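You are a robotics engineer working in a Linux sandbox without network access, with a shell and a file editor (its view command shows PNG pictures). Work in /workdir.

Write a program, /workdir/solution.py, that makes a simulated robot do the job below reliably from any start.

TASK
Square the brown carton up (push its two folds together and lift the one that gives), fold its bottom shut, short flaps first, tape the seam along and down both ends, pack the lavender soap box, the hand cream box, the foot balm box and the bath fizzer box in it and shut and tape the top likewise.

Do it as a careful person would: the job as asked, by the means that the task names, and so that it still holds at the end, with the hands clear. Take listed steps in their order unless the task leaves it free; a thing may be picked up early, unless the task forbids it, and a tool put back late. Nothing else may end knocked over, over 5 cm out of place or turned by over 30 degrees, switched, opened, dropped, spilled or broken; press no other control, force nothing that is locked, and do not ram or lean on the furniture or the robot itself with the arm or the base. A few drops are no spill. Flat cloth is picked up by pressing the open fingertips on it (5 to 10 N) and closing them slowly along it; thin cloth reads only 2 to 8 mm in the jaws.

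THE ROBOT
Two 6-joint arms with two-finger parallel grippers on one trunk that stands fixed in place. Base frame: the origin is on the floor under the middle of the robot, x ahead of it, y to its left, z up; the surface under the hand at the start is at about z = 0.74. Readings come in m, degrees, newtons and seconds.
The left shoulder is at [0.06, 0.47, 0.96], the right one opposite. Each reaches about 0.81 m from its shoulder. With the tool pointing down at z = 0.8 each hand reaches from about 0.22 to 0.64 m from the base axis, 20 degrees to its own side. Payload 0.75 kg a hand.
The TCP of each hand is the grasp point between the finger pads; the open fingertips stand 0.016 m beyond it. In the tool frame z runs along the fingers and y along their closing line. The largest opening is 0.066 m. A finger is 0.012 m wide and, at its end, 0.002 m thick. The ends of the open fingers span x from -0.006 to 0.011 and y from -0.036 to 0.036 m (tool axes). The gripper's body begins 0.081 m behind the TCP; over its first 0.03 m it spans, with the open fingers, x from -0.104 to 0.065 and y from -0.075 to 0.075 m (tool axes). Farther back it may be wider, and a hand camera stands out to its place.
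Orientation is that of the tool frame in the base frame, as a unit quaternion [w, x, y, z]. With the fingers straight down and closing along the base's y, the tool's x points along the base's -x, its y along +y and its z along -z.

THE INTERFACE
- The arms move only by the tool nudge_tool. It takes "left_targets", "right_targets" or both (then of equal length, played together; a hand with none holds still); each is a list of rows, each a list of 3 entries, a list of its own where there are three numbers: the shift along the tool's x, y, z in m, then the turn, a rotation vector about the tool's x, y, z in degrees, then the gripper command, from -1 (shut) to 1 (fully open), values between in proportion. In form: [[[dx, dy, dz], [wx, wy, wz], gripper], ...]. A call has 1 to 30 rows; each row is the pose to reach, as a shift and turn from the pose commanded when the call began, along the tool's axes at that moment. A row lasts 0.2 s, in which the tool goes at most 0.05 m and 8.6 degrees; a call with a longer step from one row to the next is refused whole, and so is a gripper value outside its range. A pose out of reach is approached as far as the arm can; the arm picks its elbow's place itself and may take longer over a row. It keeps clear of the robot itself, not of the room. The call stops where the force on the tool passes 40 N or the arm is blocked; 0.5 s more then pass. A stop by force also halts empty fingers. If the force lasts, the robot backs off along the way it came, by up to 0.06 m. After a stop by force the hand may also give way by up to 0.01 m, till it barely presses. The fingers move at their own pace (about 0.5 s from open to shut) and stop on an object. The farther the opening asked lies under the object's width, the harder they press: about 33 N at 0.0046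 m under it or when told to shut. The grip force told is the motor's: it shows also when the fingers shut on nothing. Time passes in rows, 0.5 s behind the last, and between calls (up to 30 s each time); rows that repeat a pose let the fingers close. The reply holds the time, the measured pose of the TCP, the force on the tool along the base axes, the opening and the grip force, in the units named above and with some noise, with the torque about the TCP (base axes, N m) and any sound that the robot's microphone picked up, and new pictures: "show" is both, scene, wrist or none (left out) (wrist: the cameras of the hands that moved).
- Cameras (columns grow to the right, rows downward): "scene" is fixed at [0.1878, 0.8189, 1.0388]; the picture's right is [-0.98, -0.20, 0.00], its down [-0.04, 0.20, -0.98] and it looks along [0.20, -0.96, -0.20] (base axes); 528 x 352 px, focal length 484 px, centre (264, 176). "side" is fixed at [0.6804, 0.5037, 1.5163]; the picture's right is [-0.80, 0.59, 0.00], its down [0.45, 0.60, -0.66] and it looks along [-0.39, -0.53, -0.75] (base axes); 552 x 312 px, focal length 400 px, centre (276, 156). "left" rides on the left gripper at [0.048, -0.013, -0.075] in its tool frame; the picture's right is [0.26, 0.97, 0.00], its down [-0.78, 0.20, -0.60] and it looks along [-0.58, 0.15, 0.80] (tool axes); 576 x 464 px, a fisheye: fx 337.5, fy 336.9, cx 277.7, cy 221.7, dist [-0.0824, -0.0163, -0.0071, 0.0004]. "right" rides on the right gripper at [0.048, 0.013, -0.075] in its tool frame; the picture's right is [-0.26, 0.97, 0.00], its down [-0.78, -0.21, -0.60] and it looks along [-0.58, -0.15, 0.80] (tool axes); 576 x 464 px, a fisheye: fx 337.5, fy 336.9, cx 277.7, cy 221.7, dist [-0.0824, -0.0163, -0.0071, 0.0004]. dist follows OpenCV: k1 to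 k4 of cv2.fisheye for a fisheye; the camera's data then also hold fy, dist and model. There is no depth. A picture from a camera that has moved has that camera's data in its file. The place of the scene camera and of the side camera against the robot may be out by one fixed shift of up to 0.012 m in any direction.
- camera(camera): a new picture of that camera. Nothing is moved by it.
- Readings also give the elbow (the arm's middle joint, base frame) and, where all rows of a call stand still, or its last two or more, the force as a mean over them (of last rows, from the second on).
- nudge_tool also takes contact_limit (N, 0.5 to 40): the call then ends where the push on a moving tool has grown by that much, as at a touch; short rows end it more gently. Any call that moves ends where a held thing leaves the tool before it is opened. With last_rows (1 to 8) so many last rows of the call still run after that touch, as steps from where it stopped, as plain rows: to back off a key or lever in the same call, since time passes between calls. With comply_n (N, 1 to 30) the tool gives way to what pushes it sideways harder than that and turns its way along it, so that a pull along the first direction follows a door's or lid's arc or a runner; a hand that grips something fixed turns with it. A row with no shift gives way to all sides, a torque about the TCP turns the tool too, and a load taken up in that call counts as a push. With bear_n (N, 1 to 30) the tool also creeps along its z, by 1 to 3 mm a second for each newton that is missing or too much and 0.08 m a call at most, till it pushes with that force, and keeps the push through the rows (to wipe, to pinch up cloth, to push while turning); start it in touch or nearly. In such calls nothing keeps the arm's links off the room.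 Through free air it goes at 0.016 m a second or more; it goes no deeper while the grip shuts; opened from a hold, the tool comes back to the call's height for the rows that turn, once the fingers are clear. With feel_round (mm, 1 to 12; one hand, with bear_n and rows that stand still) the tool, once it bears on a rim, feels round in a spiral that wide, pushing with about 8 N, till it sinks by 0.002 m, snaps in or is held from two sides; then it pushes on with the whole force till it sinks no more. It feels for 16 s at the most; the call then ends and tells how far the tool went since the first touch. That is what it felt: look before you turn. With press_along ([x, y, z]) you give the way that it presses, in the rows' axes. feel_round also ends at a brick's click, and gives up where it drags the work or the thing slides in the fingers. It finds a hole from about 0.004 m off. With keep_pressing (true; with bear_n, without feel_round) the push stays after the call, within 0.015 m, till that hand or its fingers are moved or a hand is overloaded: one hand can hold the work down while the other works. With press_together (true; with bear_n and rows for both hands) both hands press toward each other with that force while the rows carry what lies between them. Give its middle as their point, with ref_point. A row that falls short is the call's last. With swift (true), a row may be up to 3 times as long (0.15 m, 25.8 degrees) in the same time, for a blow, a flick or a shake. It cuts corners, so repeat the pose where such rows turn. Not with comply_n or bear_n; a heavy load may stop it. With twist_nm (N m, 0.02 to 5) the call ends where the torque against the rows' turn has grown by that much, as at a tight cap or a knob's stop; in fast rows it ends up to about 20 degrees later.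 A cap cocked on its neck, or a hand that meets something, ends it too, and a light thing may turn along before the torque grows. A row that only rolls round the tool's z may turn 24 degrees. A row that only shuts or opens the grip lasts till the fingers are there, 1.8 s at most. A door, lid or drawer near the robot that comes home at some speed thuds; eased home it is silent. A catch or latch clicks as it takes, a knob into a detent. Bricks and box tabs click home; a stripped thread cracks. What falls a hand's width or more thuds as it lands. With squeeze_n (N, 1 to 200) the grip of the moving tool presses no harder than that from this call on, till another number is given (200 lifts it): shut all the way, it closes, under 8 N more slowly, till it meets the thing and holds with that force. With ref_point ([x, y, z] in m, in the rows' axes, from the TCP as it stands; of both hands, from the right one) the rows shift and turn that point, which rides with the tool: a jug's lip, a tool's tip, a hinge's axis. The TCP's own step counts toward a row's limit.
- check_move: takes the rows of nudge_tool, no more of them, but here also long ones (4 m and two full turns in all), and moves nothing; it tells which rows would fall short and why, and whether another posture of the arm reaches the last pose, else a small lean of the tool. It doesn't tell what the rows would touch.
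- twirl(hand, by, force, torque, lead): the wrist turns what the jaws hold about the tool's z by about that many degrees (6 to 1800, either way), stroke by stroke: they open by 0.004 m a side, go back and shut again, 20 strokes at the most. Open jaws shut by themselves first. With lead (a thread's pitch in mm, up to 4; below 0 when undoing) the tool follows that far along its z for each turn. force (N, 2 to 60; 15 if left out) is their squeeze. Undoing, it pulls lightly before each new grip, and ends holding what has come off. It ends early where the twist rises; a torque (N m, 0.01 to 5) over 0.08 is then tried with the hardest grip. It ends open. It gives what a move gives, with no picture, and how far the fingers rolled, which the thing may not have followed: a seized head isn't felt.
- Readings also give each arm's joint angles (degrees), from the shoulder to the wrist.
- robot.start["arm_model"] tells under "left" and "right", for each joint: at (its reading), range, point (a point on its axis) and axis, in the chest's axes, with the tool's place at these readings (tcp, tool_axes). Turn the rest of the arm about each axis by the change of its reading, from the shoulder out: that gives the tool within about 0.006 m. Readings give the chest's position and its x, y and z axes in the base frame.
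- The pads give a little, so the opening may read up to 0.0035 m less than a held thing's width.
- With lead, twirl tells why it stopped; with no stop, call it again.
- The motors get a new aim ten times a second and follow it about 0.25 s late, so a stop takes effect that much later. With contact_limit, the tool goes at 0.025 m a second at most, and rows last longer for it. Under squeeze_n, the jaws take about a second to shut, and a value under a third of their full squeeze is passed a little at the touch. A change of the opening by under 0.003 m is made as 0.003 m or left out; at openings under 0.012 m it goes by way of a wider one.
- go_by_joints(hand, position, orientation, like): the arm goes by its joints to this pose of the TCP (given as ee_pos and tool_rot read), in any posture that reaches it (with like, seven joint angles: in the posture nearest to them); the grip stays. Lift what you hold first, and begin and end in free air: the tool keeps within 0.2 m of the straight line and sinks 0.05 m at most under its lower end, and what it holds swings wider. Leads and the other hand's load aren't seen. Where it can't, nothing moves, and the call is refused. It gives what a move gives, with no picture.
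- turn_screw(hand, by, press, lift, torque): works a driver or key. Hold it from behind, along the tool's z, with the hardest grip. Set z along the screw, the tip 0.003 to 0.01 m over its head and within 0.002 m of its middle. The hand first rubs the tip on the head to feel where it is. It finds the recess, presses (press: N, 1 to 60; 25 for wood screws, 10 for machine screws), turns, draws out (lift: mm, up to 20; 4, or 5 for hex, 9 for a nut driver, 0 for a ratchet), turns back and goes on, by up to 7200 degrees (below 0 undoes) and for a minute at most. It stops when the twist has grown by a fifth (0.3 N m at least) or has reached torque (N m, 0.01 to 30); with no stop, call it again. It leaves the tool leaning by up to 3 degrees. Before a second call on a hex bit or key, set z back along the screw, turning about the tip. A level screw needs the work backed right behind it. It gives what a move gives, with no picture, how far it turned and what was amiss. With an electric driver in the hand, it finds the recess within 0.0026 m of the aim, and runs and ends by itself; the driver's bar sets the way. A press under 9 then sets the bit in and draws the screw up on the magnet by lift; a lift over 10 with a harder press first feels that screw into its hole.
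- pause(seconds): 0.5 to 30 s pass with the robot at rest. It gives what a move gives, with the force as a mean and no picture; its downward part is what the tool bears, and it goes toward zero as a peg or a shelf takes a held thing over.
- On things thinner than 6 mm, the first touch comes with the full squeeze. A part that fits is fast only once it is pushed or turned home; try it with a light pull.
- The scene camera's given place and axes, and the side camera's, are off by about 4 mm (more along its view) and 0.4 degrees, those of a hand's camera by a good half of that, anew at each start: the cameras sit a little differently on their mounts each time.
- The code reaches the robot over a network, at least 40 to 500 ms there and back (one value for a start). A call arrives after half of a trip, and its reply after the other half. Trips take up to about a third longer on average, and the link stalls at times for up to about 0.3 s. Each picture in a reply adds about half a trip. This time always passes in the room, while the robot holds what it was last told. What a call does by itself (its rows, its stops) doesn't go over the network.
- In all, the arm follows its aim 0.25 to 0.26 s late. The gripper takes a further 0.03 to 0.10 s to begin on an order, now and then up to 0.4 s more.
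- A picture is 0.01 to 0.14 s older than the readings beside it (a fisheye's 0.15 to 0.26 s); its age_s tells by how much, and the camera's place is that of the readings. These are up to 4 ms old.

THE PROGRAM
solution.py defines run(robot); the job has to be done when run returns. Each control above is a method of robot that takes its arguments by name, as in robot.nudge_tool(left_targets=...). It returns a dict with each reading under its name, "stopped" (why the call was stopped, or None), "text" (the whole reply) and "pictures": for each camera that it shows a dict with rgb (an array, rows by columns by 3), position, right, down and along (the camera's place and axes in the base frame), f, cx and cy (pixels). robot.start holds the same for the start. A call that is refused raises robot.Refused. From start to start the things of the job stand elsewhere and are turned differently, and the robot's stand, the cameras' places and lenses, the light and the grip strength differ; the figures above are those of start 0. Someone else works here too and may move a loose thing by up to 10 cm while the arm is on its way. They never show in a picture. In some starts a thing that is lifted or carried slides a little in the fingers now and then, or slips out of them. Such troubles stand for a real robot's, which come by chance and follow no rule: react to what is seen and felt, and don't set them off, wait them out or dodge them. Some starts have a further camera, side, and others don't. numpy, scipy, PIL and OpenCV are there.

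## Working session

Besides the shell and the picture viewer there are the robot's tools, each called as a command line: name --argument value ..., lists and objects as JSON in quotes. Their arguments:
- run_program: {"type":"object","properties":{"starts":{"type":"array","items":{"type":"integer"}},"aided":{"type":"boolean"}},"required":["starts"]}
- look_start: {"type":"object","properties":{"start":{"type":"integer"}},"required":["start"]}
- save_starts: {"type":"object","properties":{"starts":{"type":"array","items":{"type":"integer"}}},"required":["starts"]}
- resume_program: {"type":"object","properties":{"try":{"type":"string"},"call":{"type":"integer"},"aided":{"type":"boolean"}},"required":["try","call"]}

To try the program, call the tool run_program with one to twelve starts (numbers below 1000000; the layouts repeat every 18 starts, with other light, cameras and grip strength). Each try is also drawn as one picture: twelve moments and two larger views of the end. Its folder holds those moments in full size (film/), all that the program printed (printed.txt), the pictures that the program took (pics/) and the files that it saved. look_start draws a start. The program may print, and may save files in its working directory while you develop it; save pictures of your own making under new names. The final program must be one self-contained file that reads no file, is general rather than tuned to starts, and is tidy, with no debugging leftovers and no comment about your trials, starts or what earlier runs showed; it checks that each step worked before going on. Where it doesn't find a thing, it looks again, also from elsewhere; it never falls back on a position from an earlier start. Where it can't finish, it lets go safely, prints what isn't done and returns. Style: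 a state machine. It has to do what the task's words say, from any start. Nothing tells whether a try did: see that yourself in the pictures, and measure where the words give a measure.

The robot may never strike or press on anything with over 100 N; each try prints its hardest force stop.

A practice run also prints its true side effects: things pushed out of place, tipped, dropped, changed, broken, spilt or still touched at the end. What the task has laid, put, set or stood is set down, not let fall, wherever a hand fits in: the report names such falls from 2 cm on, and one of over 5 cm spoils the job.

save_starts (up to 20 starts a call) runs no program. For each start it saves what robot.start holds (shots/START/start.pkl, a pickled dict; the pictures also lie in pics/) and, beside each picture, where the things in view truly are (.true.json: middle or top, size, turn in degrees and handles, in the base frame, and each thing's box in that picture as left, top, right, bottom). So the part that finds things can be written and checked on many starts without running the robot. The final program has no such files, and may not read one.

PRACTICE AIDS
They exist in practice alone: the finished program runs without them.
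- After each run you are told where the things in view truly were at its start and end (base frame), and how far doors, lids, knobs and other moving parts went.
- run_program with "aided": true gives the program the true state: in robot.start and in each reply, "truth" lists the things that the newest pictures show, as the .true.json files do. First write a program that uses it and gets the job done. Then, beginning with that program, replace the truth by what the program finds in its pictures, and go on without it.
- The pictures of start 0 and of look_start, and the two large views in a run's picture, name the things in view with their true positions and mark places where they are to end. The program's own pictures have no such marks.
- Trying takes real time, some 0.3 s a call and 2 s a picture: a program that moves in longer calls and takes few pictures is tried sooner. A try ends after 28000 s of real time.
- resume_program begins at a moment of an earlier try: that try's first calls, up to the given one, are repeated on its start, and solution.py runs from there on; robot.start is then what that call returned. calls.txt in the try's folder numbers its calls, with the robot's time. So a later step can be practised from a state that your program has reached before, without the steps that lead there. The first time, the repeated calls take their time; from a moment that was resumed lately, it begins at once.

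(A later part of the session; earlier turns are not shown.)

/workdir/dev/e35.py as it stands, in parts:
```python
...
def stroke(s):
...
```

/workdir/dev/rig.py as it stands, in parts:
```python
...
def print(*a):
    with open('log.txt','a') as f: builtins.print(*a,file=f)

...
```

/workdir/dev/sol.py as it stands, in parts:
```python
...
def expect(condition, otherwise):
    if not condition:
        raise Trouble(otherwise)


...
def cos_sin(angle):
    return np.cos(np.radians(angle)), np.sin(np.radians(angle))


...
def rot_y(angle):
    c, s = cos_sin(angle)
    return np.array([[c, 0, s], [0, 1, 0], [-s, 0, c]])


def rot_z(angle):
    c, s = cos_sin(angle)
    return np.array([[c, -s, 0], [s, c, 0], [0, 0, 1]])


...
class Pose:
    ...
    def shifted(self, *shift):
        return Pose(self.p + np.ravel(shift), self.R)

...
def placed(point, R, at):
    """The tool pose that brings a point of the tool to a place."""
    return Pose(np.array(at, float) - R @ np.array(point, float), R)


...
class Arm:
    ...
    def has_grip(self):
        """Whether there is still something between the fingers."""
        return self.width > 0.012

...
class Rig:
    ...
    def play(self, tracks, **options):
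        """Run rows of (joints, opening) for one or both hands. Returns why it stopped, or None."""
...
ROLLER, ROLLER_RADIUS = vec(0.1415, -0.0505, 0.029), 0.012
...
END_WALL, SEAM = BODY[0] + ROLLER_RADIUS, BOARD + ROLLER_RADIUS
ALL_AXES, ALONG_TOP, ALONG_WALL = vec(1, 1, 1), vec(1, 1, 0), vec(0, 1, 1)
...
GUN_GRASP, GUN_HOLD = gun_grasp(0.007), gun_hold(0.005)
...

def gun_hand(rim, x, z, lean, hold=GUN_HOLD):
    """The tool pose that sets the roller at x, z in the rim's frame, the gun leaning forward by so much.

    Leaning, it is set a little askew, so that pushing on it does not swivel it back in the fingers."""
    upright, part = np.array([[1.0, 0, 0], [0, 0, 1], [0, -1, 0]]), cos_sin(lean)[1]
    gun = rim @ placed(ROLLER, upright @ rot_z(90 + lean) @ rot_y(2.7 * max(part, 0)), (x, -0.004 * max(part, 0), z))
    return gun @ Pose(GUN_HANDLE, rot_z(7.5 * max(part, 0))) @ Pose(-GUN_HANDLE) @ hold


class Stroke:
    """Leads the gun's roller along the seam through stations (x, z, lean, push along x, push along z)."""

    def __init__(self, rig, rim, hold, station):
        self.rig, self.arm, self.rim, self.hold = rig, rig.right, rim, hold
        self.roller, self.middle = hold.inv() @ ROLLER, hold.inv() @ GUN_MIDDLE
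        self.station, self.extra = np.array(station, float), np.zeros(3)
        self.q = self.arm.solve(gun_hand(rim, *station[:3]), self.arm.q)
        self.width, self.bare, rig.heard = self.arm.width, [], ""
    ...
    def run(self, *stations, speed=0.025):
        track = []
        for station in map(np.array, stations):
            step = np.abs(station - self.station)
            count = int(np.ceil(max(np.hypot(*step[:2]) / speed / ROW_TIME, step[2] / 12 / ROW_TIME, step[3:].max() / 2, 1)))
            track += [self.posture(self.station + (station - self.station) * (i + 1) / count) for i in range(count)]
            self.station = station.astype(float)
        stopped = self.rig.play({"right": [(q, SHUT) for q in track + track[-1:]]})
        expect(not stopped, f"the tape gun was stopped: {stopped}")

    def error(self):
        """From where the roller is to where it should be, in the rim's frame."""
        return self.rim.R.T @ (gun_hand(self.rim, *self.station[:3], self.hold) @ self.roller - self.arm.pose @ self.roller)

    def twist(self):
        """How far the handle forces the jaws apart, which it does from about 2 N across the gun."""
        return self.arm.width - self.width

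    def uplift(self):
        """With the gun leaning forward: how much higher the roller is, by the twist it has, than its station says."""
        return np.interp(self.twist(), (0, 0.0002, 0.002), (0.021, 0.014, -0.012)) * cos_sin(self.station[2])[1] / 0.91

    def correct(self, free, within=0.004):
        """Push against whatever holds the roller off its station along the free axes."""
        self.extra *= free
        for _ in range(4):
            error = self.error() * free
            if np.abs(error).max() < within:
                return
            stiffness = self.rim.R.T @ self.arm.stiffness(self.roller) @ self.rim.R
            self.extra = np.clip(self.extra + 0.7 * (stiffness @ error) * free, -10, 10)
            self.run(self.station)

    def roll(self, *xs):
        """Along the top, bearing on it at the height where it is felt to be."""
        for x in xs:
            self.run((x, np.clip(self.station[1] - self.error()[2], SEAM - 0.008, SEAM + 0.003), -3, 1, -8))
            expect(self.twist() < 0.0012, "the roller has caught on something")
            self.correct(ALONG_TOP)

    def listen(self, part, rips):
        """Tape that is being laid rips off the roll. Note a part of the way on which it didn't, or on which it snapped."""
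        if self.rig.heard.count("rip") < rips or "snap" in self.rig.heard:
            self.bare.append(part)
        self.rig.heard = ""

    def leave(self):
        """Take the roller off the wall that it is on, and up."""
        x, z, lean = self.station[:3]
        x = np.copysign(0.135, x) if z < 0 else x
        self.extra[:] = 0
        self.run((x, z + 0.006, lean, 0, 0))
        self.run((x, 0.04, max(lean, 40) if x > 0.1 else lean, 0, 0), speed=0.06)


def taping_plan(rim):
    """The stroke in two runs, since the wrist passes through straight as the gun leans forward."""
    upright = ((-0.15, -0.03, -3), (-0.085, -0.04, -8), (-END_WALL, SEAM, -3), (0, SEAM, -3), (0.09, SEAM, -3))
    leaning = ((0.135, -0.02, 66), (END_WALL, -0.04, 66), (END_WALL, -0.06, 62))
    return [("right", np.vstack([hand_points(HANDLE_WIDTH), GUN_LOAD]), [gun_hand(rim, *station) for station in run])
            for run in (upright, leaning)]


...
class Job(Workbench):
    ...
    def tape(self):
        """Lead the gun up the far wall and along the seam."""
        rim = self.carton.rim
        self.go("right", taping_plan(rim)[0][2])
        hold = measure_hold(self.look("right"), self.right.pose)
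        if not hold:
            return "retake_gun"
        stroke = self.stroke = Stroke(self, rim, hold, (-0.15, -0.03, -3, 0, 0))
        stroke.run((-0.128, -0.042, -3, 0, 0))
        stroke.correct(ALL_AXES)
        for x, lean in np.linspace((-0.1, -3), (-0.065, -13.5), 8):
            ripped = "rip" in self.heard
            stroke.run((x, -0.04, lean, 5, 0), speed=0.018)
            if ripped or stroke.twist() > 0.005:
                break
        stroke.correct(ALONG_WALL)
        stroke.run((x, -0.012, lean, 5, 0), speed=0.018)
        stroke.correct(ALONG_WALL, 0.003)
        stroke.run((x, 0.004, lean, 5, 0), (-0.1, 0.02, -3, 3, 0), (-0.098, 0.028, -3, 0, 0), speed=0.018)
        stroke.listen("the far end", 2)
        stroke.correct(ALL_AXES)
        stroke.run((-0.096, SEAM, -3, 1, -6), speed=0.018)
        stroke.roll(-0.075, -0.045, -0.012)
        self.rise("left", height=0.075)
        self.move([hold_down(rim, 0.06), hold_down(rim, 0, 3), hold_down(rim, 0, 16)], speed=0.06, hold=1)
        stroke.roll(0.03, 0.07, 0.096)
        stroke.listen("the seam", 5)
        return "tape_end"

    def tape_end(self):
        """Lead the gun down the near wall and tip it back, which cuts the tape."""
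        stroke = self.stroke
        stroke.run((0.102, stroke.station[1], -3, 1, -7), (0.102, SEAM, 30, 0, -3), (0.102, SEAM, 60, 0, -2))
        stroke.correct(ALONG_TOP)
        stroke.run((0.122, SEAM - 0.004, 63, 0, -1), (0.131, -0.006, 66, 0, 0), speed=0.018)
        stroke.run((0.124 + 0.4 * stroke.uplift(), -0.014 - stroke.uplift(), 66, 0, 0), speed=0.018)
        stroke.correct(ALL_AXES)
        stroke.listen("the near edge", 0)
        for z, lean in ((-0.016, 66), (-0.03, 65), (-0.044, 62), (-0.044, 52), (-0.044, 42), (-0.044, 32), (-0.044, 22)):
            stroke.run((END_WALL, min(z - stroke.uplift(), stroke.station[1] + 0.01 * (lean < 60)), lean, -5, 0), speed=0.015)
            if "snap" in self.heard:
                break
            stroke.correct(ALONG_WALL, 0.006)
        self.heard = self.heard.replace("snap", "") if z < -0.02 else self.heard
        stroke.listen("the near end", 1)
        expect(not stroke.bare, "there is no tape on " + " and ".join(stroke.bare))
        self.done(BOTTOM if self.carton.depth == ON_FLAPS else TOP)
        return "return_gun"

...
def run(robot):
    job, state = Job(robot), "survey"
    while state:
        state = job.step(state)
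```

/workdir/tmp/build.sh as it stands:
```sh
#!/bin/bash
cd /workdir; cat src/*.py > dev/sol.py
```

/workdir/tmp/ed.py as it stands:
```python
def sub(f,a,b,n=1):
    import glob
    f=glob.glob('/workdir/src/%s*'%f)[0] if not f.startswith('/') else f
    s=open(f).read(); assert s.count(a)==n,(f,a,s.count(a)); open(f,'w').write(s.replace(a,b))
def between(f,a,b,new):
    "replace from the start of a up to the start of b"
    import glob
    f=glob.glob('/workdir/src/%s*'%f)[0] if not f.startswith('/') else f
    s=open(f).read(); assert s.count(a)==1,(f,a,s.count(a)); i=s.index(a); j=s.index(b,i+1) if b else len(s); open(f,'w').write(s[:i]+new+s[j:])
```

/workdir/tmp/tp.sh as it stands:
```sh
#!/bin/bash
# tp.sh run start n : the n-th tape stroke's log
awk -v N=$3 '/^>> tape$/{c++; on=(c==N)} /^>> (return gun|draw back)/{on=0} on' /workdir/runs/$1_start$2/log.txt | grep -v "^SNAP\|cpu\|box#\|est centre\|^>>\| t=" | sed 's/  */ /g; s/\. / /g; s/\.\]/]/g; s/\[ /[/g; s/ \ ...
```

```bash
cd /workdir && cat src/20_motion.py
```

```text
# ------------------------------------------------------------------ motion

ROW_TIME, ROW_SHIFT, ROW_TURN, LONGEST_ROW = 0.2, 0.04, 6.5, vec(0.049, 8.4)
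FELL_SHORT = "a row fell short"
OPEN, SHUT = 0.066, 0.0
FINGERTIP = vec(0.004, 0, 0.016)
NO_LOAD = np.zeros((0, 3))
JOINT_STIFFNESS = vec(1.25, 4.0, 3.5, 0.7, 1.5, 0.5)  # N m a degree


class Arm:
    """One arm. Poses are true ones; `errors` tells how the motors' readings differ from them."""

    def __init__(self, hand, reply):
        self.hand = hand
        self.errors = np.zeros(15)
        self.reply = reply
        self.sent, self.unsure = self.read_pose(), False
        self.opening = OPEN
        self.holds, self.load, self.source = None, NO_LOAD, None
        self.trim = np.zeros(6)
        self.drift = np.zeros(6)
        self.gains = np.ones(3)
        self.lens = View(reply["pictures"][hand], self)
        self.q = self.joints()

    def read_pose(self):
        w, x, y, z = self.reply[self.hand + "_tool_rot"]
        return Pose(self.reply[self.hand + "_ee_pos"], Rotation.from_quat([x, y, z, w]).as_matrix())

    def read_joints(self):
        told = np.delete(self.reply[self.hand + "_joint angles"], 2) * JOINT_SIGN[self.hand]
        q = inverse(self.hand, self.read_pose(), told)
        return q if q is not None and np.abs(q - told).max() < 1 else told

    def joints(self):
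        return self.read_joints() + self.errors[:6]

    def place(self, q):
        return forward(self.hand, q).shifted(self.errors[6:9])

    def solve(self, pose, near=None):
        return inverse(self.hand, pose.shifted(-self.errors[6:9]), near)

    @property
    def pose(self):
        """Where the tool is."""
        return self.place(self.joints())

    @property
    def target(self):
        """Where the tool was last asked to be."""
        return self.place(self.q)

    @property
    def width(self):
        return self.reply[self.hand + "_width"]

    @property
    def force(self):
        return np.array(self.reply[self.hand + "_ft_force"])

    def has_grip(self):
        """Whether there is still something between the fingers."""
        return self.width > 0.012

    def miss(self, touch):
        """From where a touch should be to where that point of the tool is."""
        return self.pose @ touch.point - touch.at

    def slopes(self, q, point):
        """How a point of the tool moves with each joint, in m a radian."""
        return np.array([self.place(q + e) @ point - self.place(q) @ point for e in 0.01 * np.eye(6)]) / np.radians(0.01)

    def give(self, q, force, point):
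        """How far the soft joints have to be overdriven to push with this force at a point of the tool."""
        return self.slopes(q, point) @ force / JOINT_STIFFNESS

    def stiffness(self, point):
        """The force it takes to displace a point of the tool, in N a metre."""
        slopes = self.slopes(self.q, point)
        return np.linalg.inv(slopes.T @ (np.radians(1 / JOINT_STIFFNESS)[:, None] * slopes))

    def pushing(self, pose):
        """The pose to ask for so that the tool pushes as a touch demands."""
        q = self.solve(pose, self.q) if isinstance(pose, Touch) else None
        return pose if q is None else self.place(q + self.give(q, pose.force, pose.point))

    def lag(self, q):
        """How far the joints are expected to rest from their command, by weight and friction."""
        shoulder, elbow = gravity_load(self.hand, q)
        sag = vec(0, 0.14 * shoulder - 0.5, 0.1 * elbow - 0.3, 0.1, 0.1, 0)
        friction = vec(0.08, 0.2 + 0.08 * abs(shoulder), 0.28, 0.25, 0.2, 0.2)
        return sag - friction * self.drift

    def turn(self, change):
        """Note which way the joints go. A trim outlasts neither a reversal nor a long way."""
        drift = np.clip(self.drift + change / 0.3, -1, 1)
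        self.trim, self.drift = self.trim * np.exp(-0.7 * np.abs(drift - self.drift) - np.abs(change).max() / 30), drift

    def command(self, q):
        """The pose to send so that the joints come to q. It steps over a straight wrist, on which a row would stall."""
        self.turn(q - self.q)
        self.q = q
        sent = q - self.errors[:6] - self.lag(q) + self.trim
        sent[4] = np.copysign(max(abs(sent[4]), 1.5), sent[4])
        return forward(self.hand, sent)

    def astray(self):
        """Whether the tool is farther from its command than soft joints can explain."""
        distance, angle = self.read_pose().gap(self.sent)
        return distance > 0.07 or angle > 14

    def halted(self):
        """Take over the pose at which a call was stopped."""
        q = inverse(self.hand, self.sent, self.read_joints())
        q = (self.read_joints() if q is None else q) + self.errors[:6] - self.trim
        self.q = q + self.lag(q)


class Rig:
    """The two arms and their cameras."""

    def __init__(self, robot):
        self.robot = robot
        self.arms = {hand: Arm(hand, robot.start) for hand in HANDS}
        self.left, self.right = self.arms["left"], self.arms["right"]
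        self.heard = ""

    def call(self, name, **arguments):
        reply = getattr(self.robot, name)(**arguments)
        for arm in self.arms.values():
            if arm.hand + "_ee_pos" in reply:
                arm.reply = reply
        self.heard += " ".join(re.findall(r"heard:( .*)", reply["text"]))
        return reply

    def wait(self, seconds=0.5):
        self.call("pause", seconds=seconds)

    def look(self, hand):
        """A picture from a hand's camera, taken when the hand has come to rest."""
        self.wait()
        return View(self.call("camera", camera=hand)["pictures"][hand], self.arms[hand])

    def play(self, tracks, **options):
        """Run rows of (joints, opening) for one or both hands. Returns why it stopped, or None."""
        arms = [self.arms[hand] for hand in tracks]
        poses, openings = [[arm.sent for arm in arms]], [None]
        for row in zip(*tracks.values()):
            last, new = poses[-1], [arm.command(q) for arm, (q, _) in zip(arms, row)]
            count = int(np.max([np.array(a.gap(b)) / LONGEST_ROW for a, b in zip(last, new)])) + 1
            poses += [[a.toward(b, (i + 1) / count) for a, b in zip(last, new)] for i in range(count)]
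            openings += [[opening for _, opening in row]] * count
        first, leeway = 0, 0.02
        while first < len(poses) - 1:
            paths, rows = list(zip(*poses[first:first + 29])), {}
            for arm, path, widths in zip(arms, paths, zip(*openings[first + 1:first + 29])):
                steps = [path[0].inv() @ pose for pose in path[1:]]
                rows[arm.hand + "_targets"] = [[s.p.tolist(), to_rotvec(s.R).tolist(), float(np.clip(2 * w / OPEN - 1, -1, 1))]
                                               for s, w in zip(steps, widths)]
                arm.opening = widths[-1]
            reply = self.call("nudge_tool", **rows, **options)
            stopped, short = reply["stopped"], re.search(r"\(row (\d+):.*? short by ([\d.]+) m and ([\d.]+)", reply["text"])
            count = int(short.group(1)) if short else len(paths[0]) - 1
            first += count
            leeway -= max(float(short.group(2)), 0.004 * float(short.group(3)), 0.004) if short else 0
            for arm, path in zip(arms, paths):
                arm.sent = self.stopped_at(arm, path, reply["text"]) if stopped else path[count]
                if arm.astray():
                    arm.sent, leeway = arm.read_pose(), -1
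                arm.unsure |= bool(short) or leeway < 0
            if stopped or leeway < 0:
                for arm in arms:
                    arm.halted()
                return stopped or FELL_SHORT
        return None

    @staticmethod
    def stopped_at(arm, poses, text):
        """The commanded pose after a stop: the measured one, or the point on the rows' line nearest to it."""
        here = arm.read_pose()
        row = re.search(r"in row (\d+)", text)
        if "on the row's line" not in text or not row:
            return here
        poses, nearest = poses[:int(row.group(1)) + 1], []
        for a, b in zip(poses, poses[1:]):
            step = b.p - a.p
            nearest.append(a.toward(b, np.clip((here.p - a.p) @ step / (step @ step + 1e-12), 0, 1)))
        return min(nearest, key=lambda pose: np.linalg.norm(pose.p - here.p))

    def anchor(self, hand):
        """After a row that fell short the commanded pose is not known exactly: command the present one outright."""
        arm = self.arms[hand]
        pose = arm.command(arm.joints())
        with suppress(self.robot.Refused):
            self.call("go_by_joints", hand=hand, position=pose.p.tolist(), like=list(arm.reply[hand + "_joint angles"]),
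                      orientation=np.roll(Rotation.from_matrix(pose.R).as_quat(), 1).tolist())
            arm.sent, arm.unsure = pose, False

    def move(self, *paths, **options):
        """Like lead, where nothing should stop the hands."""
        stopped = self.lead(*paths, **options)
        expect(not stopped, f"the hands were stopped: {stopped}")

    def lead(self, left=None, right=None, speed=0.12, turn=30.0, hold=0, opening=None, **options):
        """Straight lines through poses (one, or a list) for one or both hands, in step. Returns why they stopped, or None."""
        paths = {hand: list(map(self.arms[hand].pushing, path if isinstance(path, list) else [path]))
                 for hand, path in zip(HANDS, (left, right)) if path is not None}
        tracks = {hand: [] for hand in paths}
        last = {hand: self.arms[hand].target for hand in paths}
        for k in range(max(map(len, paths.values()))):
            goal = {hand: path[min(k, len(path) - 1)] for hand, path in paths.items()}
            distance, angle = np.max([last[hand].gap(goal[hand]) for hand in paths], axis=0)
            count = max(1, int(np.ceil(max(distance / min(speed * ROW_TIME, ROW_SHIFT * 0.8),
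                                           angle / min(turn * ROW_TIME, ROW_TURN)) - 1e-3)))
            for hand, track in tracks.items():
                arm = self.arms[hand]
                for i in range(count):
                    q = arm.solve(last[hand].toward(goal[hand], (i + 1) / count), track[-1][0] if track else arm.q)
                    if joint_margin(q - arm.errors[:6] if q is not None else None) < 0:
                        raise Trouble(f"the {hand} hand cannot reach {np.round(goal[hand].p, 3)}")
                    track.append((q, arm.opening if opening is None else opening))
            last = goal
        return self.play({hand: track + track[-1:] * hold for hand, track in tracks.items()}, **options)

    def swing(self, hand, postures):
        """Go by the joints through these postures."""
        arm, track = self.arms[hand], []
        for last, q in zip([arm.q] + postures, postures):
            fine = [arm.place(between) for between in np.linspace(last, q, 9)]
            distance, angle = 8 * np.max([a.gap(b) for a, b in zip(fine, fine[1:])], axis=0)
            straight = np.abs(np.linspace(last[4], q[4], 50) - arm.errors[4]).min() < 4
            rows = max(distance / (ROW_SHIFT * 0.8), angle / ROW_TURN, np.abs(q - last).max() / 8, 1) * (1.5 if straight else 1)
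            track += list(np.linspace(last, q, 1 + int(np.ceil(rows)))[1:])
        return self.play({hand: [(q, arm.opening) for q in track]})

    def grip(self, hand, opening, hold=4, **options):
        return self.play({hand: [(self.arms[hand].q, opening)] * hold}, **options)

    def settle(self, *hands, within=0.002):
        """In free air: trim the command till the tool rests where it was asked to."""
        for _ in range(4):
            off = [self.arms[hand] for hand in hands]
            off = [arm for arm in off if np.any(np.array(arm.pose.gap(arm.target)) > (within, 1.0))]
            if not off:
                return
            for arm in off:
                change, trim = arm.q - arm.joints(), arm.trim
                arm.turn(change * (np.abs(change) > 0.1))
                arm.trim = np.clip(trim + 0.8 * change, -2.5, 2.5)
            self.play({arm.hand: [(arm.q, arm.opening)] * 2 for arm in off})
```

```bash
cd /workdir && for a in "079 3 2" "079 10 2" "079 11 2" "079 11 3" "079 6 1" "079 3 1" "079 10 1" "079 8 1" "079 2 2"; do echo "== $a"; W=130 bash tmp/tp.sh $a | grep -A12 "\[102 16 60"| sed 's/ex \[[^]]*\] //'; done
```

```text
== 079 3 2
#653 [102 16 60 0 -2] err [-2 4 1] w 21.6 F [-3 4 -3] TRUE [89 2 35] rot [-2.2 0.6]
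#658 [132 -35 66 0 0] err [-1 1 0] w 21.6 F [-0 -0 -2] TRUE [122 3 -12] rot [-2.1 0.3]
#660 [115 -37 66 -5 0] err [3 -2 2] w 22.3 F [7 -3 -8] TRUE [118 26 -39] rot [-8.3 -7.1]
#662 [115 -37 63 -5 0] err [4 -3 2] w 22.3 F [7 -4 -8] TRUE [118 28 -40] rot [-9 -7.3]
#664 [115 -53 58 -5 0] err [9 -2 1] w 22.3 F [7 -4 -7] TRUE [119 37 -56] rot [-11.6 -7.9]
#666 [115 -49 48 -4 0] err [10 -2 -1] w 22.3 F [5 -5 -8] TRUE [120 38 -51] rot [-11.6 -8] < snap>
 TROUBLE there is no tape on the near end ['step', 'tape_end', 'expect']
== 079 10 2
#631 [102 16 60 0 -2] err [-3 -1 5] w 21.7 F [-0 1 -3] TRUE [98 5 25] rot [0.2 -1]
#634 [132 -35 66 0 0] err [1 2 -2] w 21.7 F [-0 2 -2] TRUE [124 3 -18] rot [0.3 -1]
#636 [115 -37 66 -5 0] err [-6 1 4] w 21.7 F [8 -2 -8] TRUE [117 4 -28] rot [0.1 -2.1] < rip>
#638 [115 -51 63 -5 0] err [-2 1 1] w 22.3 F [9 -4 -7] TRUE [116 6 -47] rot [-0.7 -4.3] < rip>
#640 [115 -54 58 -5 0] err [-1 2 1] w 22.3 F [8 -4 -8] TRUE [118 8 -52] rot [-1.4 -4.9] < snap, rip>
#642 [115 -50 48 -4 0] err [1 1 1] w 22.6 F [7 -4 -7] TRUE [119 8 -51] rot [-1.4 -5.4] < snap, rip>
 TROUBLE there is no tape on the near end ['step', 'tape_end', 'expect']
== 079 11 2
#477 [102 16 60 0 -2] err [0 1 -3] w 21.8 F [-0 -5 -3] TRUE [88 -6 34] rot [2.1 0.4]
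#481 [132 -35 66 0 0] err [1 2 -3] w 21.8 F [-1 3 -2] TRUE [117 -6 -20] rot [1.9 -1.4]
#483 [115 -37 66 -5 0] err [2 4 -4] w 24.1 F [6 -6 -7] TRUE [116 2 -48] rot [-1.2 -10.1]
#485 [115 -37 63 -5 0] err [3 2 -4] w 24.4 F [7 -6 -7] TRUE [117 1 -51] rot [-0.6 -10.8]
#487 [115 -37 58 -5 0] err [6 -0 -2] w 24.4 F [4 -6 -7] TRUE [117 3 -53] rot [-0.5 -11]
#489 [115 -40 48 -4 0] err [10 -3 -4] w 24.4 F [3 -3 -6] TRUE [117 8 -55] rot [-1.1 -10.9]
#491 [115 -41 38 -4 0] err [11 -2 -8] w 24.4 F [3 -6 -5] TRUE [121 7 -53] rot [-1.5 -11]
#493 [115 -42 28 -4 0] err [12 0 -9] w 24.4 F [2 -7 -3] TRUE [127 9 -51] rot [-2.9 -10.9]
#495 [115 -43 18 -4 0] err [7 2 -10] w 24.4 F [3 -6 -1] TRUE [139 13 -49] rot [-4.9 -10.7]
 TROUBLE there is no tape on the far end and the near end ['step', 'tape_end', 'expect']
== 079 11 3
#604 [102 16 60 0 -2] err [11 -1 -13] w 21.8 F [-2 5 -4] TRUE [76 15 38] rot [-4 -1]
#609 [132 -35 66 0 0] err [1 1 0] w 21.8 F [-1 1 -2] TRUE [124 12 -24] rot [-3.2 -2.2]
#611 [115 -37 66 -5 0] err [7 -2 1] w 24.1 F [5 -4 -9] TRUE [119 15 -57] rot [-3.3 -11.4] < snap, rip>
#613 [115 -37 63 -5 0] err [7 -2 -1] w 24.1 F [4 -5 -7] TRUE [119 15 -54] rot [-3.4 -11.4]
#615 [115 -37 58 -5 0] err [9 -4 1] w 24.1 F [4 -6 -7] TRUE [119 17 -57] rot [-3.2 -11.4]
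#617 [115 -40 48 -4 0] err [12 -4 -3] w 24.1 F [2 -5 -6] TRUE [118 17 -55] rot [-3.1 -11]
#619 [115 -41 38 -4 0] err [13 -5 -5] w 24.1 F [2 -7 -5] TRUE [123 17 -54] rot [-2.9 -11.1]
#621 [115 -42 28 -4 0] err [12 -3 -5] w 24.1 F [2 -5 -4] TRUE [130 16 -54] rot [-3.2 -11]
#623 [115 -43 18 -4 0] err [8 -0 -7] w 24.1 F [1 -6 -1] TRUE [141 15 -49] rot [-4 -11]
 TROUBLE there is no tape on the far end and the near end ['step', 'tape_end', 'expect']
== 079 6 1
#333 [102 16 60 0 -2] err [-4 6 -10] w 21.7 F [0 0 -5] TRUE [89 -6 35] rot [-0.5 -1.2]
#338 [132 -35 66 0 0] err [-0 0 0] w 21.7 F [0 -0 -2] TRUE [118 3 -25] rot [-0.7 -1.9]
#340 [115 -37 66 -5 0] err [-6 3 1] w 22.7 F [9 -4 -6] TRUE [117 9 -41] rot [-3.2 -5.8] < rip>
#342 [115 -37 63 -5 0] err [-2 2 1] w 23.4 F [10 -4 -6] TRUE [118 8 -48] rot [-2.9 -8.1]
#344 [115 -38 58 -5 0] err [-1 0 1] w 23.4 F [9 -4 -7] TRUE [118 11 -50] rot [-3.3 -8.1]
#346 [115 -42 48 -4 0] err [3 -0 1] w 23.4 F [5 -5 -6] TRUE [116 11 -54] rot [-3.1 -7.6]
#348 [115 -43 38 -4 0] err [4 1 -2] w 23.4 F [5 -6 -4] TRUE [121 10 -54] rot [-3.6 -7.9] < snap>
== 079 3 1
#343 [102 16 60 0 -2] err [-1 -1 4] w 21.6 F [0 -5 -3] TRUE [83 4 28] rot [-0.9 1.1]
#346 [132 -35 66 0 0] err [0 3 -4] w 21.6 F [-3 5 -3] TRUE [118 -4 -8] rot [-0.2 1.4]
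#349 [115 -37 66 -5 0] err [-7 -0 2] w 21.6 F [11 -5 -8] TRUE [118 -5 -20] rot [-0.5 0.2] < rip rip>
#351 [115 -51 63 -5 0] err [-7 -0 -2] w 21.6 F [11 -4 -6] TRUE [117 -6 -32] rot [-0.5 0.4]
#353 [115 -67 58 -5 0] err [-7 1 -0] w 21.6 F [10 -4 -6] TRUE [118 -4 -50] rot [-1.2 0.4] < rip>
#355 [115 -56 48 -4 0] err [-9 1 3] w 21.6 F [9 -5 -6] TRUE [118 -4 -48] rot [-1.2 0.2]
#357 [115 -55 38 -4 0] err [-8 2 -0] w 21.6 F [8 -5 -6] TRUE [118 -7 -49] rot [-0.2 -0] < snap>
== 079 10 1
#317 [102 16 60 0 -2] err [-1 -2 10] w 21.7 F [-1 1 -2] TRUE [90 -4 22] rot [1.7 0.5]
#320 [132 -35 66 0 0] err [3 -1 -1] w 21.7 F [-0 1 -2] TRUE [117 -3 -16] rot [1.7 0.7]
#322 [115 -37 66 -5 0] err [-12 3 4] w 21.7 F [11 -3 -6] TRUE [116 -4 -26] rot [0.8 -0.2] < rip>
#324 [115 -51 63 -5 0] err [-12 4 2] w 21.7 F [12 -4 -5] TRUE [116 -3 -39] rot [0.5 0.1] < rip>
#326 [115 -67 58 -5 0] err [-13 5 3] w 21.7 F [10 -2 -6] TRUE [117 -5 -59] rot [0.8 -0.6]
#328 [115 -56 48 -4 0] err [-13 4 7] w 21.7 F [9 -5 -6] TRUE [118 -5 -57] rot [0.6 -0.7]
#330 [115 -55 38 -4 0] err [-12 4 3] w 21.7 F [9 -7 -5] TRUE [117 -7 -55] rot [0.5 -0.4] < snap>
== 079 8 1
#346 [102 16 60 0 -2] err [2 -2 8] w 21.7 F [-2 3 -5] TRUE [88 8 26] rot [0.6 0.6]
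#350 [132 -35 66 0 0] err [2 1 -2] w 21.7 F [0 -0 -2] TRUE [119 5 -12] rot [0.5 0.7]
#352 [115 -37 66 -5 0] err [-11 4 5] w 21.7 F [11 -5 -6] TRUE [116 6 -21] rot [-0.7 0.6] < rip>
#354 [115 -51 63 -5 0] err [-11 5 3] w 21.7 F [11 -5 -6] TRUE [118 5 -38] rot [-0.7 -0.6]
#356 [115 -67 58 -5 0] err [-11 5 5] w 21.7 F [11 -4 -6] TRUE [118 7 -59] rot [-0.8 -0.8] < rip>
#358 [115 -56 48 -4 0] err [-11 3 8] w 21.7 F [7 -5 -7] TRUE [117 9 -53] rot [-0.9 -0.4]
#360 [115 -55 38 -4 0] err [-10 3 4] w 21.7 F [7 -6 -6] TRUE [116 8 -53] rot [-0.9 -0.4] < snap>
== 079 2 2
#663 [102 16 60 0 -2] err [1 -3 5] w 21.6 F [-3 4 -4] TRUE [88 4 27] rot [-0 -2.2]
#667 [132 -35 66 0 0] err [2 1 -1] w 21.6 F [-2 2 -3] TRUE [120 -2 -14] rot [0.1 -2.1]
#669 [115 -37 66 -5 0] err [-1 0 4] w 22.8 F [9 -3 -8] TRUE [118 15 -35] rot [-4.7 -6.5] < rip>
#671 [115 -37 63 -5 0] err [3 -2 4] w 23.3 F [8 -4 -9] TRUE [119 22 -41] rot [-6.3 -8.5]
#673 [115 -38 58 -5 0] err [5 -1 2] w 23.5 F [8 -3 -7] TRUE [118 21 -40] rot [-6.4 -8.2]
#675 [115 -41 48 -4 0] err [7 -2 1] w 23.5 F [6 -4 -6] TRUE [118 24 -42] rot [-7 -8] < snap>
```

```bash
cd /workdir && ls runs/080_start11/pics | tail -30; ls runs/079_start11/pics | head -150 | tail -70 | tr '\n' ' '
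```

```text
374_scene.json
374_scene.png
376_scene.json
376_scene.png
378_scene.json
378_scene.png
380_scene.json
380_scene.png
382_scene.json
382_scene.png
384_scene.json
384_scene.png
386_scene.json
386_scene.png
388_scene.json
388_scene.png
390_scene.json
390_scene.png
392_scene.json
392_scene.png
394_scene.json
394_scene.png
396_scene.json
396_scene.png
397_scene.json
397_scene.png
398_side.json
398_side.png
399_scene.json
399_scene.png
143_right.json 143_right.png 146_right.json 146_right.png 151_right.json 151_right.png 154_right.json 154_right.png 161_left.json 161_left.png 166_left.json 166_left.png 171_left.json 171_left.png 173_scene.json 173_scene.png 188_scene.json 188_scene.png 195_right.json 195_right.png 200_right.json 200_right.png 203_right.json 203_right.png 209_left.json 209_left.png 213_left.json 213_left.png 216_left.json 216_left.png 219_scene.json 219_scene.png 236_left.json 236_left.png 239_right.json 239_right.png 240_scene.json 240_scene.png 241_side.json 241_side.png 242_scene.json 242_scene.png 260_left.json 260_left.png 263_right.json 263_right.png 264_scene.json 264_scene.png 265_side.json 265_side.png 266_scene.json 266_scene.png 277_left.json 277_left.png 281_right.json 281_right.png 282_scene.json 282_scene.png 283_side.json 283_side.png 284_scene.json 284_scene.png 300_scene.json 300_scene.png 301_side.json 301_side.png 302_scene.json 302_scene.png 307_left.json 307_left.png 
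```

```bash
cd /workdir && python3 - <<'E'
from PIL import Image
import glob
fs=sorted(glob.glob('runs/080_start11/pics/*_scene.png'))
print([f.split('/')[-1][:3] for f in fs][:30])
ims=[Image.open(f'runs/080_start11/pics/{n}_scene.png') for n in ('324','332','336','340')]
W=Image.new('RGB',(1056,704))
for i,im in enumerate(ims): W.paste(im,((i%2)*528,(i//2)*352))
W.save('tmp/m.png')
E
```

```text
['370', '372', '374', '376', '378', '380', '382', '384', '386', '388', '390', '392', '394', '396', '397', '399']Traceback (most recent call last):
  File "<stdin>", line 5, in <module>
    fp = builtins.open(filename, "rb")
FileNotFoundError: [Errno 2] No such file or directory: 'runs/080_start11/pics/324_scene.png'
```

View /workdir/tmp/m.png

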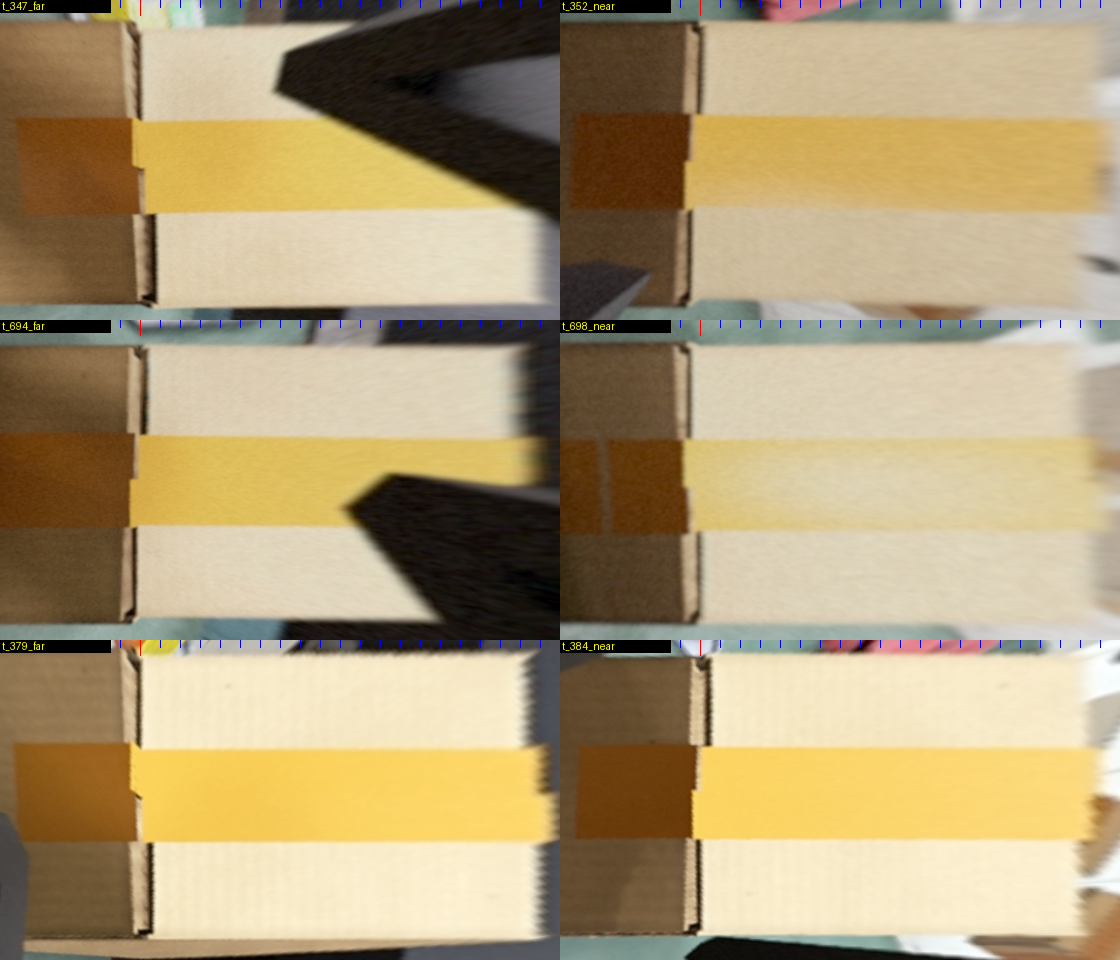

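```bash
cd /workdir && python3 - <<'E'
from PIL import Image
ims=[Image.open(f'runs/080_start11/pics/{n}_scene.png') for n in ('370','378','382','386')]
W=Image.new('RGB',(1056,704))
for i,im in enumerate(ims): W.paste(im,((i%2)*528,(i//2)*352))
W.save('tmp/m.png')
E
```

```text
(no output)
```

View /workdir/tmp/m.png

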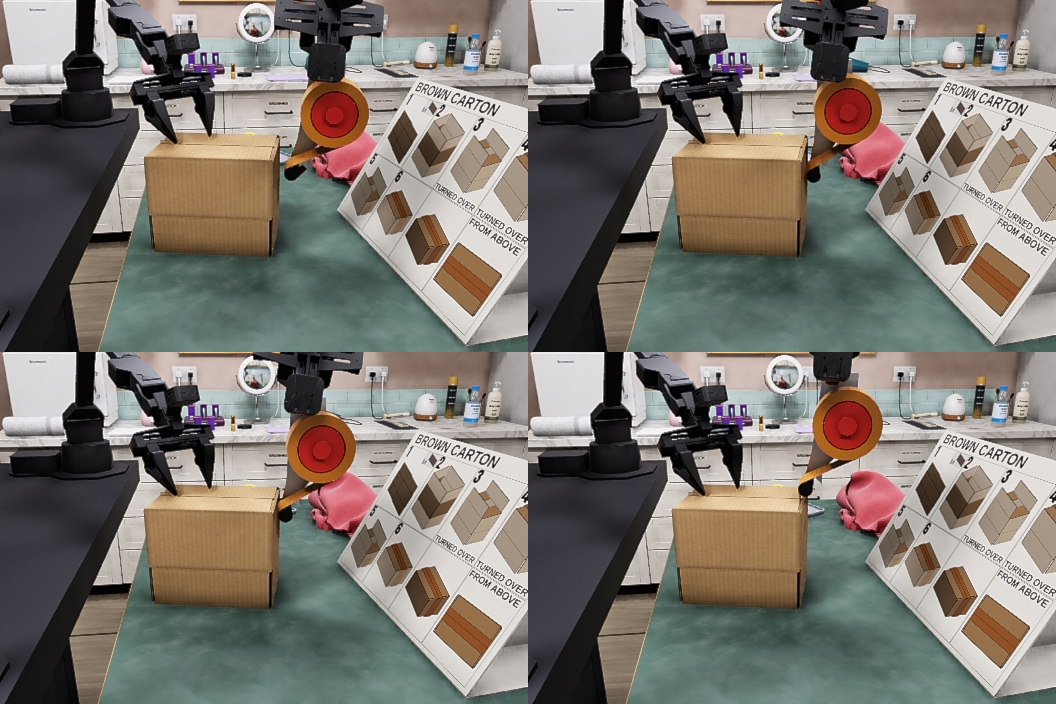

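```bash
cd /workdir && python3 - <<'E'
from PIL import Image
a=Image.open('runs/080_start11/pics/370_scene.png').crop((260,60,390,200)).resize((650,700),Image.BICUBIC)
b=Image.open('runs/080_start11/pics/386_scene.png').crop((240,20,370,160)).resize((650,700),Image.BICUBIC)
W=Image.new('RGB',(1300,700)); W.paste(a,(0,0)); W.paste(b,(650,0)); W.save('tmp/m.png')
E
```

```text
(no output)
```

View /workdir/tmp/m.png

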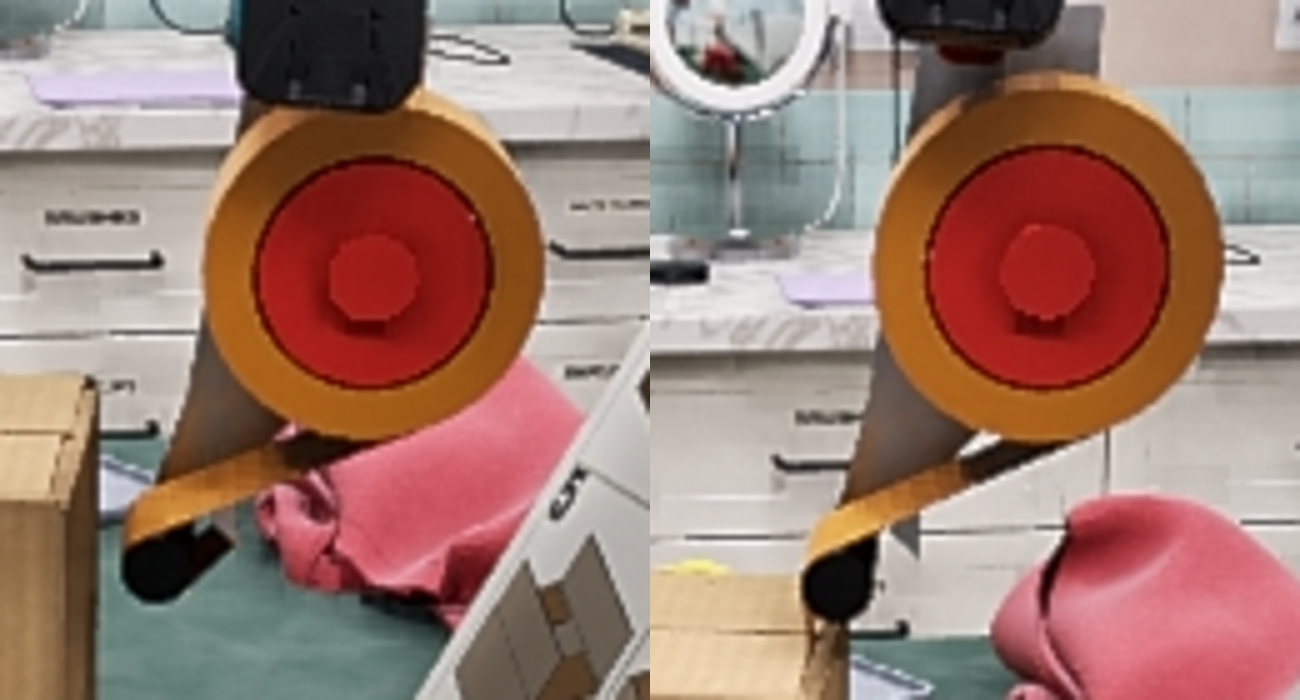

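```bash
cd /workdir/tmp && cat ed.py && cat > p1.py <<'E'
from ed import *
between('65','def gun_hand(','class Stroke:','''def gun_hand(rim, x, z, lean, hold=GUN_HOLD):
    """The tool pose that sets the roller at x, z in the rim's frame, the gun leaning forward by so much.

    Leaning, it is set a little askew, so that pushing on it does not swivel it back in the fingers."""
    upright, part = np.array([[1.0, 0, 0], [0, 0, 1], [0, -1, 0]]), max(cos_sin(lean)[1], 0)
    return rim @ placed(ROLLER, upright @ rot_z(90 + lean) @ rot_y(2.7 * part), (x, -0.004 * part, z)) @ hold


''')
sub('65','''        expect(not stopped, f"the tape gun was stopped: {stopped}")
''','''        expect(not stopped, f"the tape gun was stopped: {stopped}")
        expect(self.arm.has_grip(), "the tape gun has slipped out of the fingers")
''')
between('65','    def uplift(self):','    def correct(','''    def play(self):
        """With the gun leaning forward: how far the twist takes the roller up or down."""
        return np.interp(self.twist(), (0, 0.0002, 0.002), (0, 0.007, 0.033)) * cos_sin(self.station[2])[1]

''')
sub('65','''    def listen(self, part, rips):''','''    def feel_top(self):
        """Set the roller down lightly, and from now on take heights from where it comes to rest."""
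        x, _, lean = self.station[:3]
        self.run((x, SEAM, lean, 0, -5), speed=0.018)
        self.rim = self.rim.shifted(0, 0, np.clip(self.play() - self.error()[2], -0.012, 0.012))

    def listen(self, part, rips):''')
sub('65','np.copysign(0.135, x) if z < 0 else x','np.copysign(0.13, x) if z < 0 else x')
sub('65','''    upright = ((-0.15, -0.03, -3), (-0.085, -0.04, -8), (-END_WALL, SEAM, -3), (0, SEAM, -3), (0.09, SEAM, -3))
    leaning = ((0.135, -0.02, 66), (END_WALL, -0.04, 66), (END_WALL, -0.06, 62))''','''    upright = ((-0.15, -0.03, 9), (-0.085, -0.04, 6), (-0.09, SEAM, -3), (0, SEAM, -3), (0.09, SEAM, -3))
    leaning = ((0.123, -0.005, 73), (0.105, -0.02, 73), (0.105, -0.042, 68))''')
between('80','        stroke = self.stroke = Stroke(','        stroke.roll(-0.075','''        stroke = self.stroke = Stroke(self, rim, hold, (-0.15, -0.03, 9, 0, 0))
        stroke.run((-0.128, -0.04, 9, 0, 0))
        stroke.correct(ALL_AXES)
        for x, lean in np.linspace((-0.106, 9), (-0.07, 4), 7):
            ripped = "rip" in self.heard
            stroke.run((x, -0.038, lean, 5, 0), speed=0.018)
            if ripped or stroke.twist() > 0.0035:
                break
        stroke.correct(ALONG_WALL)
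        stroke.run((x, -0.012, lean + 3, 5, 0), speed=0.018)
        stroke.correct(ALONG_WALL, 0.003)
        stroke.run((x, 0.004, lean + 3, 5, 0), (-0.096, 0.02, 3, 3, 0), (-0.094, 0.028, -3, 0, 0), speed=0.018)
        stroke.listen("the far end", 2)
        stroke.correct(ALL_AXES, 0.003)
        stroke.run((-0.087, SEAM, -3, 2, -6), speed=0.018)
''')
sub('80','stroke.roll(-0.075, -0.045, -0.012)','stroke.roll(-0.07, -0.042, -0.012)')
between('80','        stroke.run((0.102, stroke.station[1], -3, 1, -7)','        self.heard = self.heard.replace("snap"','''        stroke.run((0.1, stroke.station[1], -3, 1, -7), (0.096, 0.022, 30, 0, 0), (0.09, 0.028, 73, 0, 0))
        stroke.correct(ALL_AXES)
        stroke.feel_top()
        stroke.run((0.106, SEAM, 73, 0, -4), (0.118, SEAM - 0.004, 73, 0, -3), (0.121, -0.009, 73, 0, 0), speed=0.018)
        stroke.correct(ALL_AXES)
        stroke.listen("the near edge", 0)
        for x, z, lean in ((0.115, -0.012, 73), (0.108, -0.022, 73), (0.105, -0.034, 72), *((0.106, -0.046, a) for a in (68, 58, 47, 36, 25))):
            stroke.run((x, min(z + stroke.play(), stroke.station[1] + 0.01 * (lean < 65)), lean, -5, 0), speed=0.015)
            if "snap" in self.heard:
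                break
            stroke.correct(ALONG_WALL, 0.006)
''')
sub('80','if z < -0.02 else self.heard','if z < -0.03 else self.heard')
E
python3 p1.py && cd .. && bash tmp/build.sh && grep -n "uplift" src/*.py dev/cfg.py; python3 dev/dry.py 053 1 5 2>&1 | tail -8
```

```text
def sub(f,a,b,n=1):
    import glob
    f=glob.glob('/workdir/src/%s*'%f)[0] if not f.startswith('/') else f
    s=open(f).read(); assert s.count(a)==n,(f,a,s.count(a)); open(f,'w').write(s.replace(a,b))
def between(f,a,b,new):
    "replace from the start of a up to the start of b"
    import glob
    f=glob.glob('/workdir/src/%s*'%f)[0] if not f.startswith('/') else f
    s=open(f).read(); assert s.count(a)==1,(f,a,s.count(a)); i=s.index(a); j=s.index(b,i+1) if b else len(s); open(f,'w').write(s[:i]+new+s[j:])
  tape cpu 1 robot 61 
  tape_end cpu 0 robot 2 
  return_gun cpu 0 robot 18 
    slide ['right'] [ 0.385 -0.11   0.845] 158 -> [ 0.385 -0.19   0.845] 158 True
  clear_carton cpu 0 robot 34 
    slide ['left'] [0.44  0.287 0.74 ] 37 -> [0.434 0.086 0.74 ] 37 True
  return_tray cpu 0 robot 29 
  finish cpu 0 robot 8 
```

```bash
cd /workdir && sed -i 's/def play(self):/def droop(self):/; s/self\.play() - self\.error/self.droop() - self.error/' src/65_gun.py && sed -i 's/stroke\.play()/stroke.droop()/' src/80_job.py && bash tmp/build.sh && grep -n "droop" src/*.py && cat solution.py
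```

```text
src/65_gun.py:113:    def droop(self):
src/65_gun.py:139:        self.rim = self.rim.shifted(0, 0, np.clip(self.droop() - self.error()[2], -0.012, 0.012))
src/80_job.py:308:            stroke.run((x, min(z + stroke.droop(), stroke.station[1] + 0.01 * (lean < 65)), lean, -5, 0), speed=0.015)
import sys
sys.dont_write_bytecode=True
sys.path.insert(0,'/workdir/dev')
from g1 import run
```

resume_program --try "079_start11" --call 319 --aided true

```text
start 11: the program ran to its end; ended at 780 s after 90 calls; force stops 0; side effects: care tray was pushed out of place; picture: runs/081_start11/film.png
truly, at the start (base frame, m): lavender soap box middle [0.397, 0.185, 0.759], turned 29.0 degrees; brown carton inside top [0.465, -0.063, 0.813], turned -143.0 degrees; hand cream box middle [0.361, 0.263, 0.761], turned 29.0 degrees; foot balm box middle [0.52, 0.247, 0.758], turned 29.0 degrees; bath fizzer box middle [0.486, 0.326, 0.769], turned 29.0 degrees; brown carton back bottom flap middle [0.328, -0.113, 0.751], turned to 0.0 degrees (shut 90.0, open 0.0); brown carton right bottom flap middle [0.306, -0.134, 0.744], turned to -0.0 degrees (shut 90.0, open 0.0); brown carton back wall middle [0.38, -0.182, 0.751], turned to 178.0 degrees (shut 90.0, open 0.0); brown carton right wall middle [0.356, -0.2, 0.744], turned to 2.0 degrees (shut 90.0, open 0.0); brown carton front bottom flap middle [0.44, -0.029, 0.742], turned to 0.0 degrees (shut 90.0, open 0.0); brown carton left bottom flap middle [0.467, -0.014, 0.748], turned to 0.0 degrees (shut 90.0, open 0.0); grey gift tray middle [0.437, 0.253, 0.746], turned 29.0 degrees; brown carton back top flap middle [0.432, -0.251, 0.751], turned to 0.0 degrees (shut 90.0, open 0.0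); brown carton left wall middle [0.516, -0.08, 0.748], turned to 2.0 degrees (shut 90.0, open 0.0); brown carton right top flap middle [0.405, -0.266, 0.744], turned to -0.0 degrees (shut 90.0, open 0.0); brown carton front top flap middle [0.544, -0.167, 0.742], turned to 0.0 degrees (shut 90.0, open 0.0)
truly, at the end (base frame, m): brown carton middle [0.375, -0.156, 0.861], turned -12.0 degrees; lavender soap box middle [0.404, 0.259, 0.759], turned 29.0 degrees; brown carton inside top [0.39, -0.086, 0.906], turned -12.0 degrees; hand cream box middle [0.367, 0.336, 0.761], turned 29.0 degrees; foot balm box middle [0.527, 0.323, 0.758], turned 29.0 degrees; bath fizzer box middle [0.492, 0.401, 0.769], turned 29.0 degrees; brown carton left wall middle [0.292, -0.064, 0.861], turned to 88.8 degrees (shut 90.0, open 0.0); brown carton left bottom flap middle [0.327, -0.072, 0.903], turned to 99.2 degrees (shut 90.0, open 0.0); brown carton front bottom flap middle [0.383, -0.121, 0.912], turned to 90.8 degrees (shut 90.0, open 0.0); brown carton back bottom flap middle [0.401, -0.051, 0.912], turned to 90.8 degrees (shut 90.0, open 0.0); brown carton left top flap middle [0.292, -0.064, 0.779], turned to -0.0 degrees (shut 90.0, open 0.0); brown carton back wall middle [0.408, -0.016, 0.861], turned to 91.2 degrees (shut 90.0, open 0.0); brown carton right bottom flap middle [0.457, -0.099, 0.903], turned to 98.8 degrees (shut 90.0, open 0.0); brown carton front top flap middle [0.375, -0.155, 0.775], turned to 1.3 degrees (shut 90.0, open 0.0); brown carton back top flap middle [0.408, -0.016, 0.775], turned to 0.6 degrees (shut 90.0, open 0.0); brown carton right wall middle [0.491, -0.107, 0.861], turned to 88.8 degrees (shut 90.0, open 0.0)
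truly, parts that move: brown carton back bottom flap turns from 90 (shut) to 0 (open) degrees: 0 at the start, 0 to 90.8 on the way, 90.8 at the end; brown carton right bottom flap turns from 90 (shut) to 0 (open) degrees: -0 at the start, -0 to 98.8 on the way, 98.8 at the end; brown carton back wall turns from 90 (shut) to 0 (open) degrees: 178 at the start, 91.2 to 178 on the way, 91.2 at the end; brown carton right wall turns from 90 (shut) to 0 (open) degrees: 2 at the start, 2 to 88.8 on the way, 88.8 at the end; brown carton front bottom flap turns from 90 (shut) to 0 (open) degrees: 0 at the start, 0 to 91.1 on the way, 90.8 at the end; brown carton left bottom flap turns from 90 (shut) to 0 (open) degrees: 0 at the start, 0 to 105.6 on the way, 99.2 at the end; brown carton back top flap turns from 90 (shut) to 0 (open) degrees: 0 at the start, -2 to 0.6 on the way, 0.6 at the end; brown carton left wall turns from 90 (shut) to 0 (open) degrees: 2 at the start, 2 to 88.8 on the way, 88.8 at the end
```

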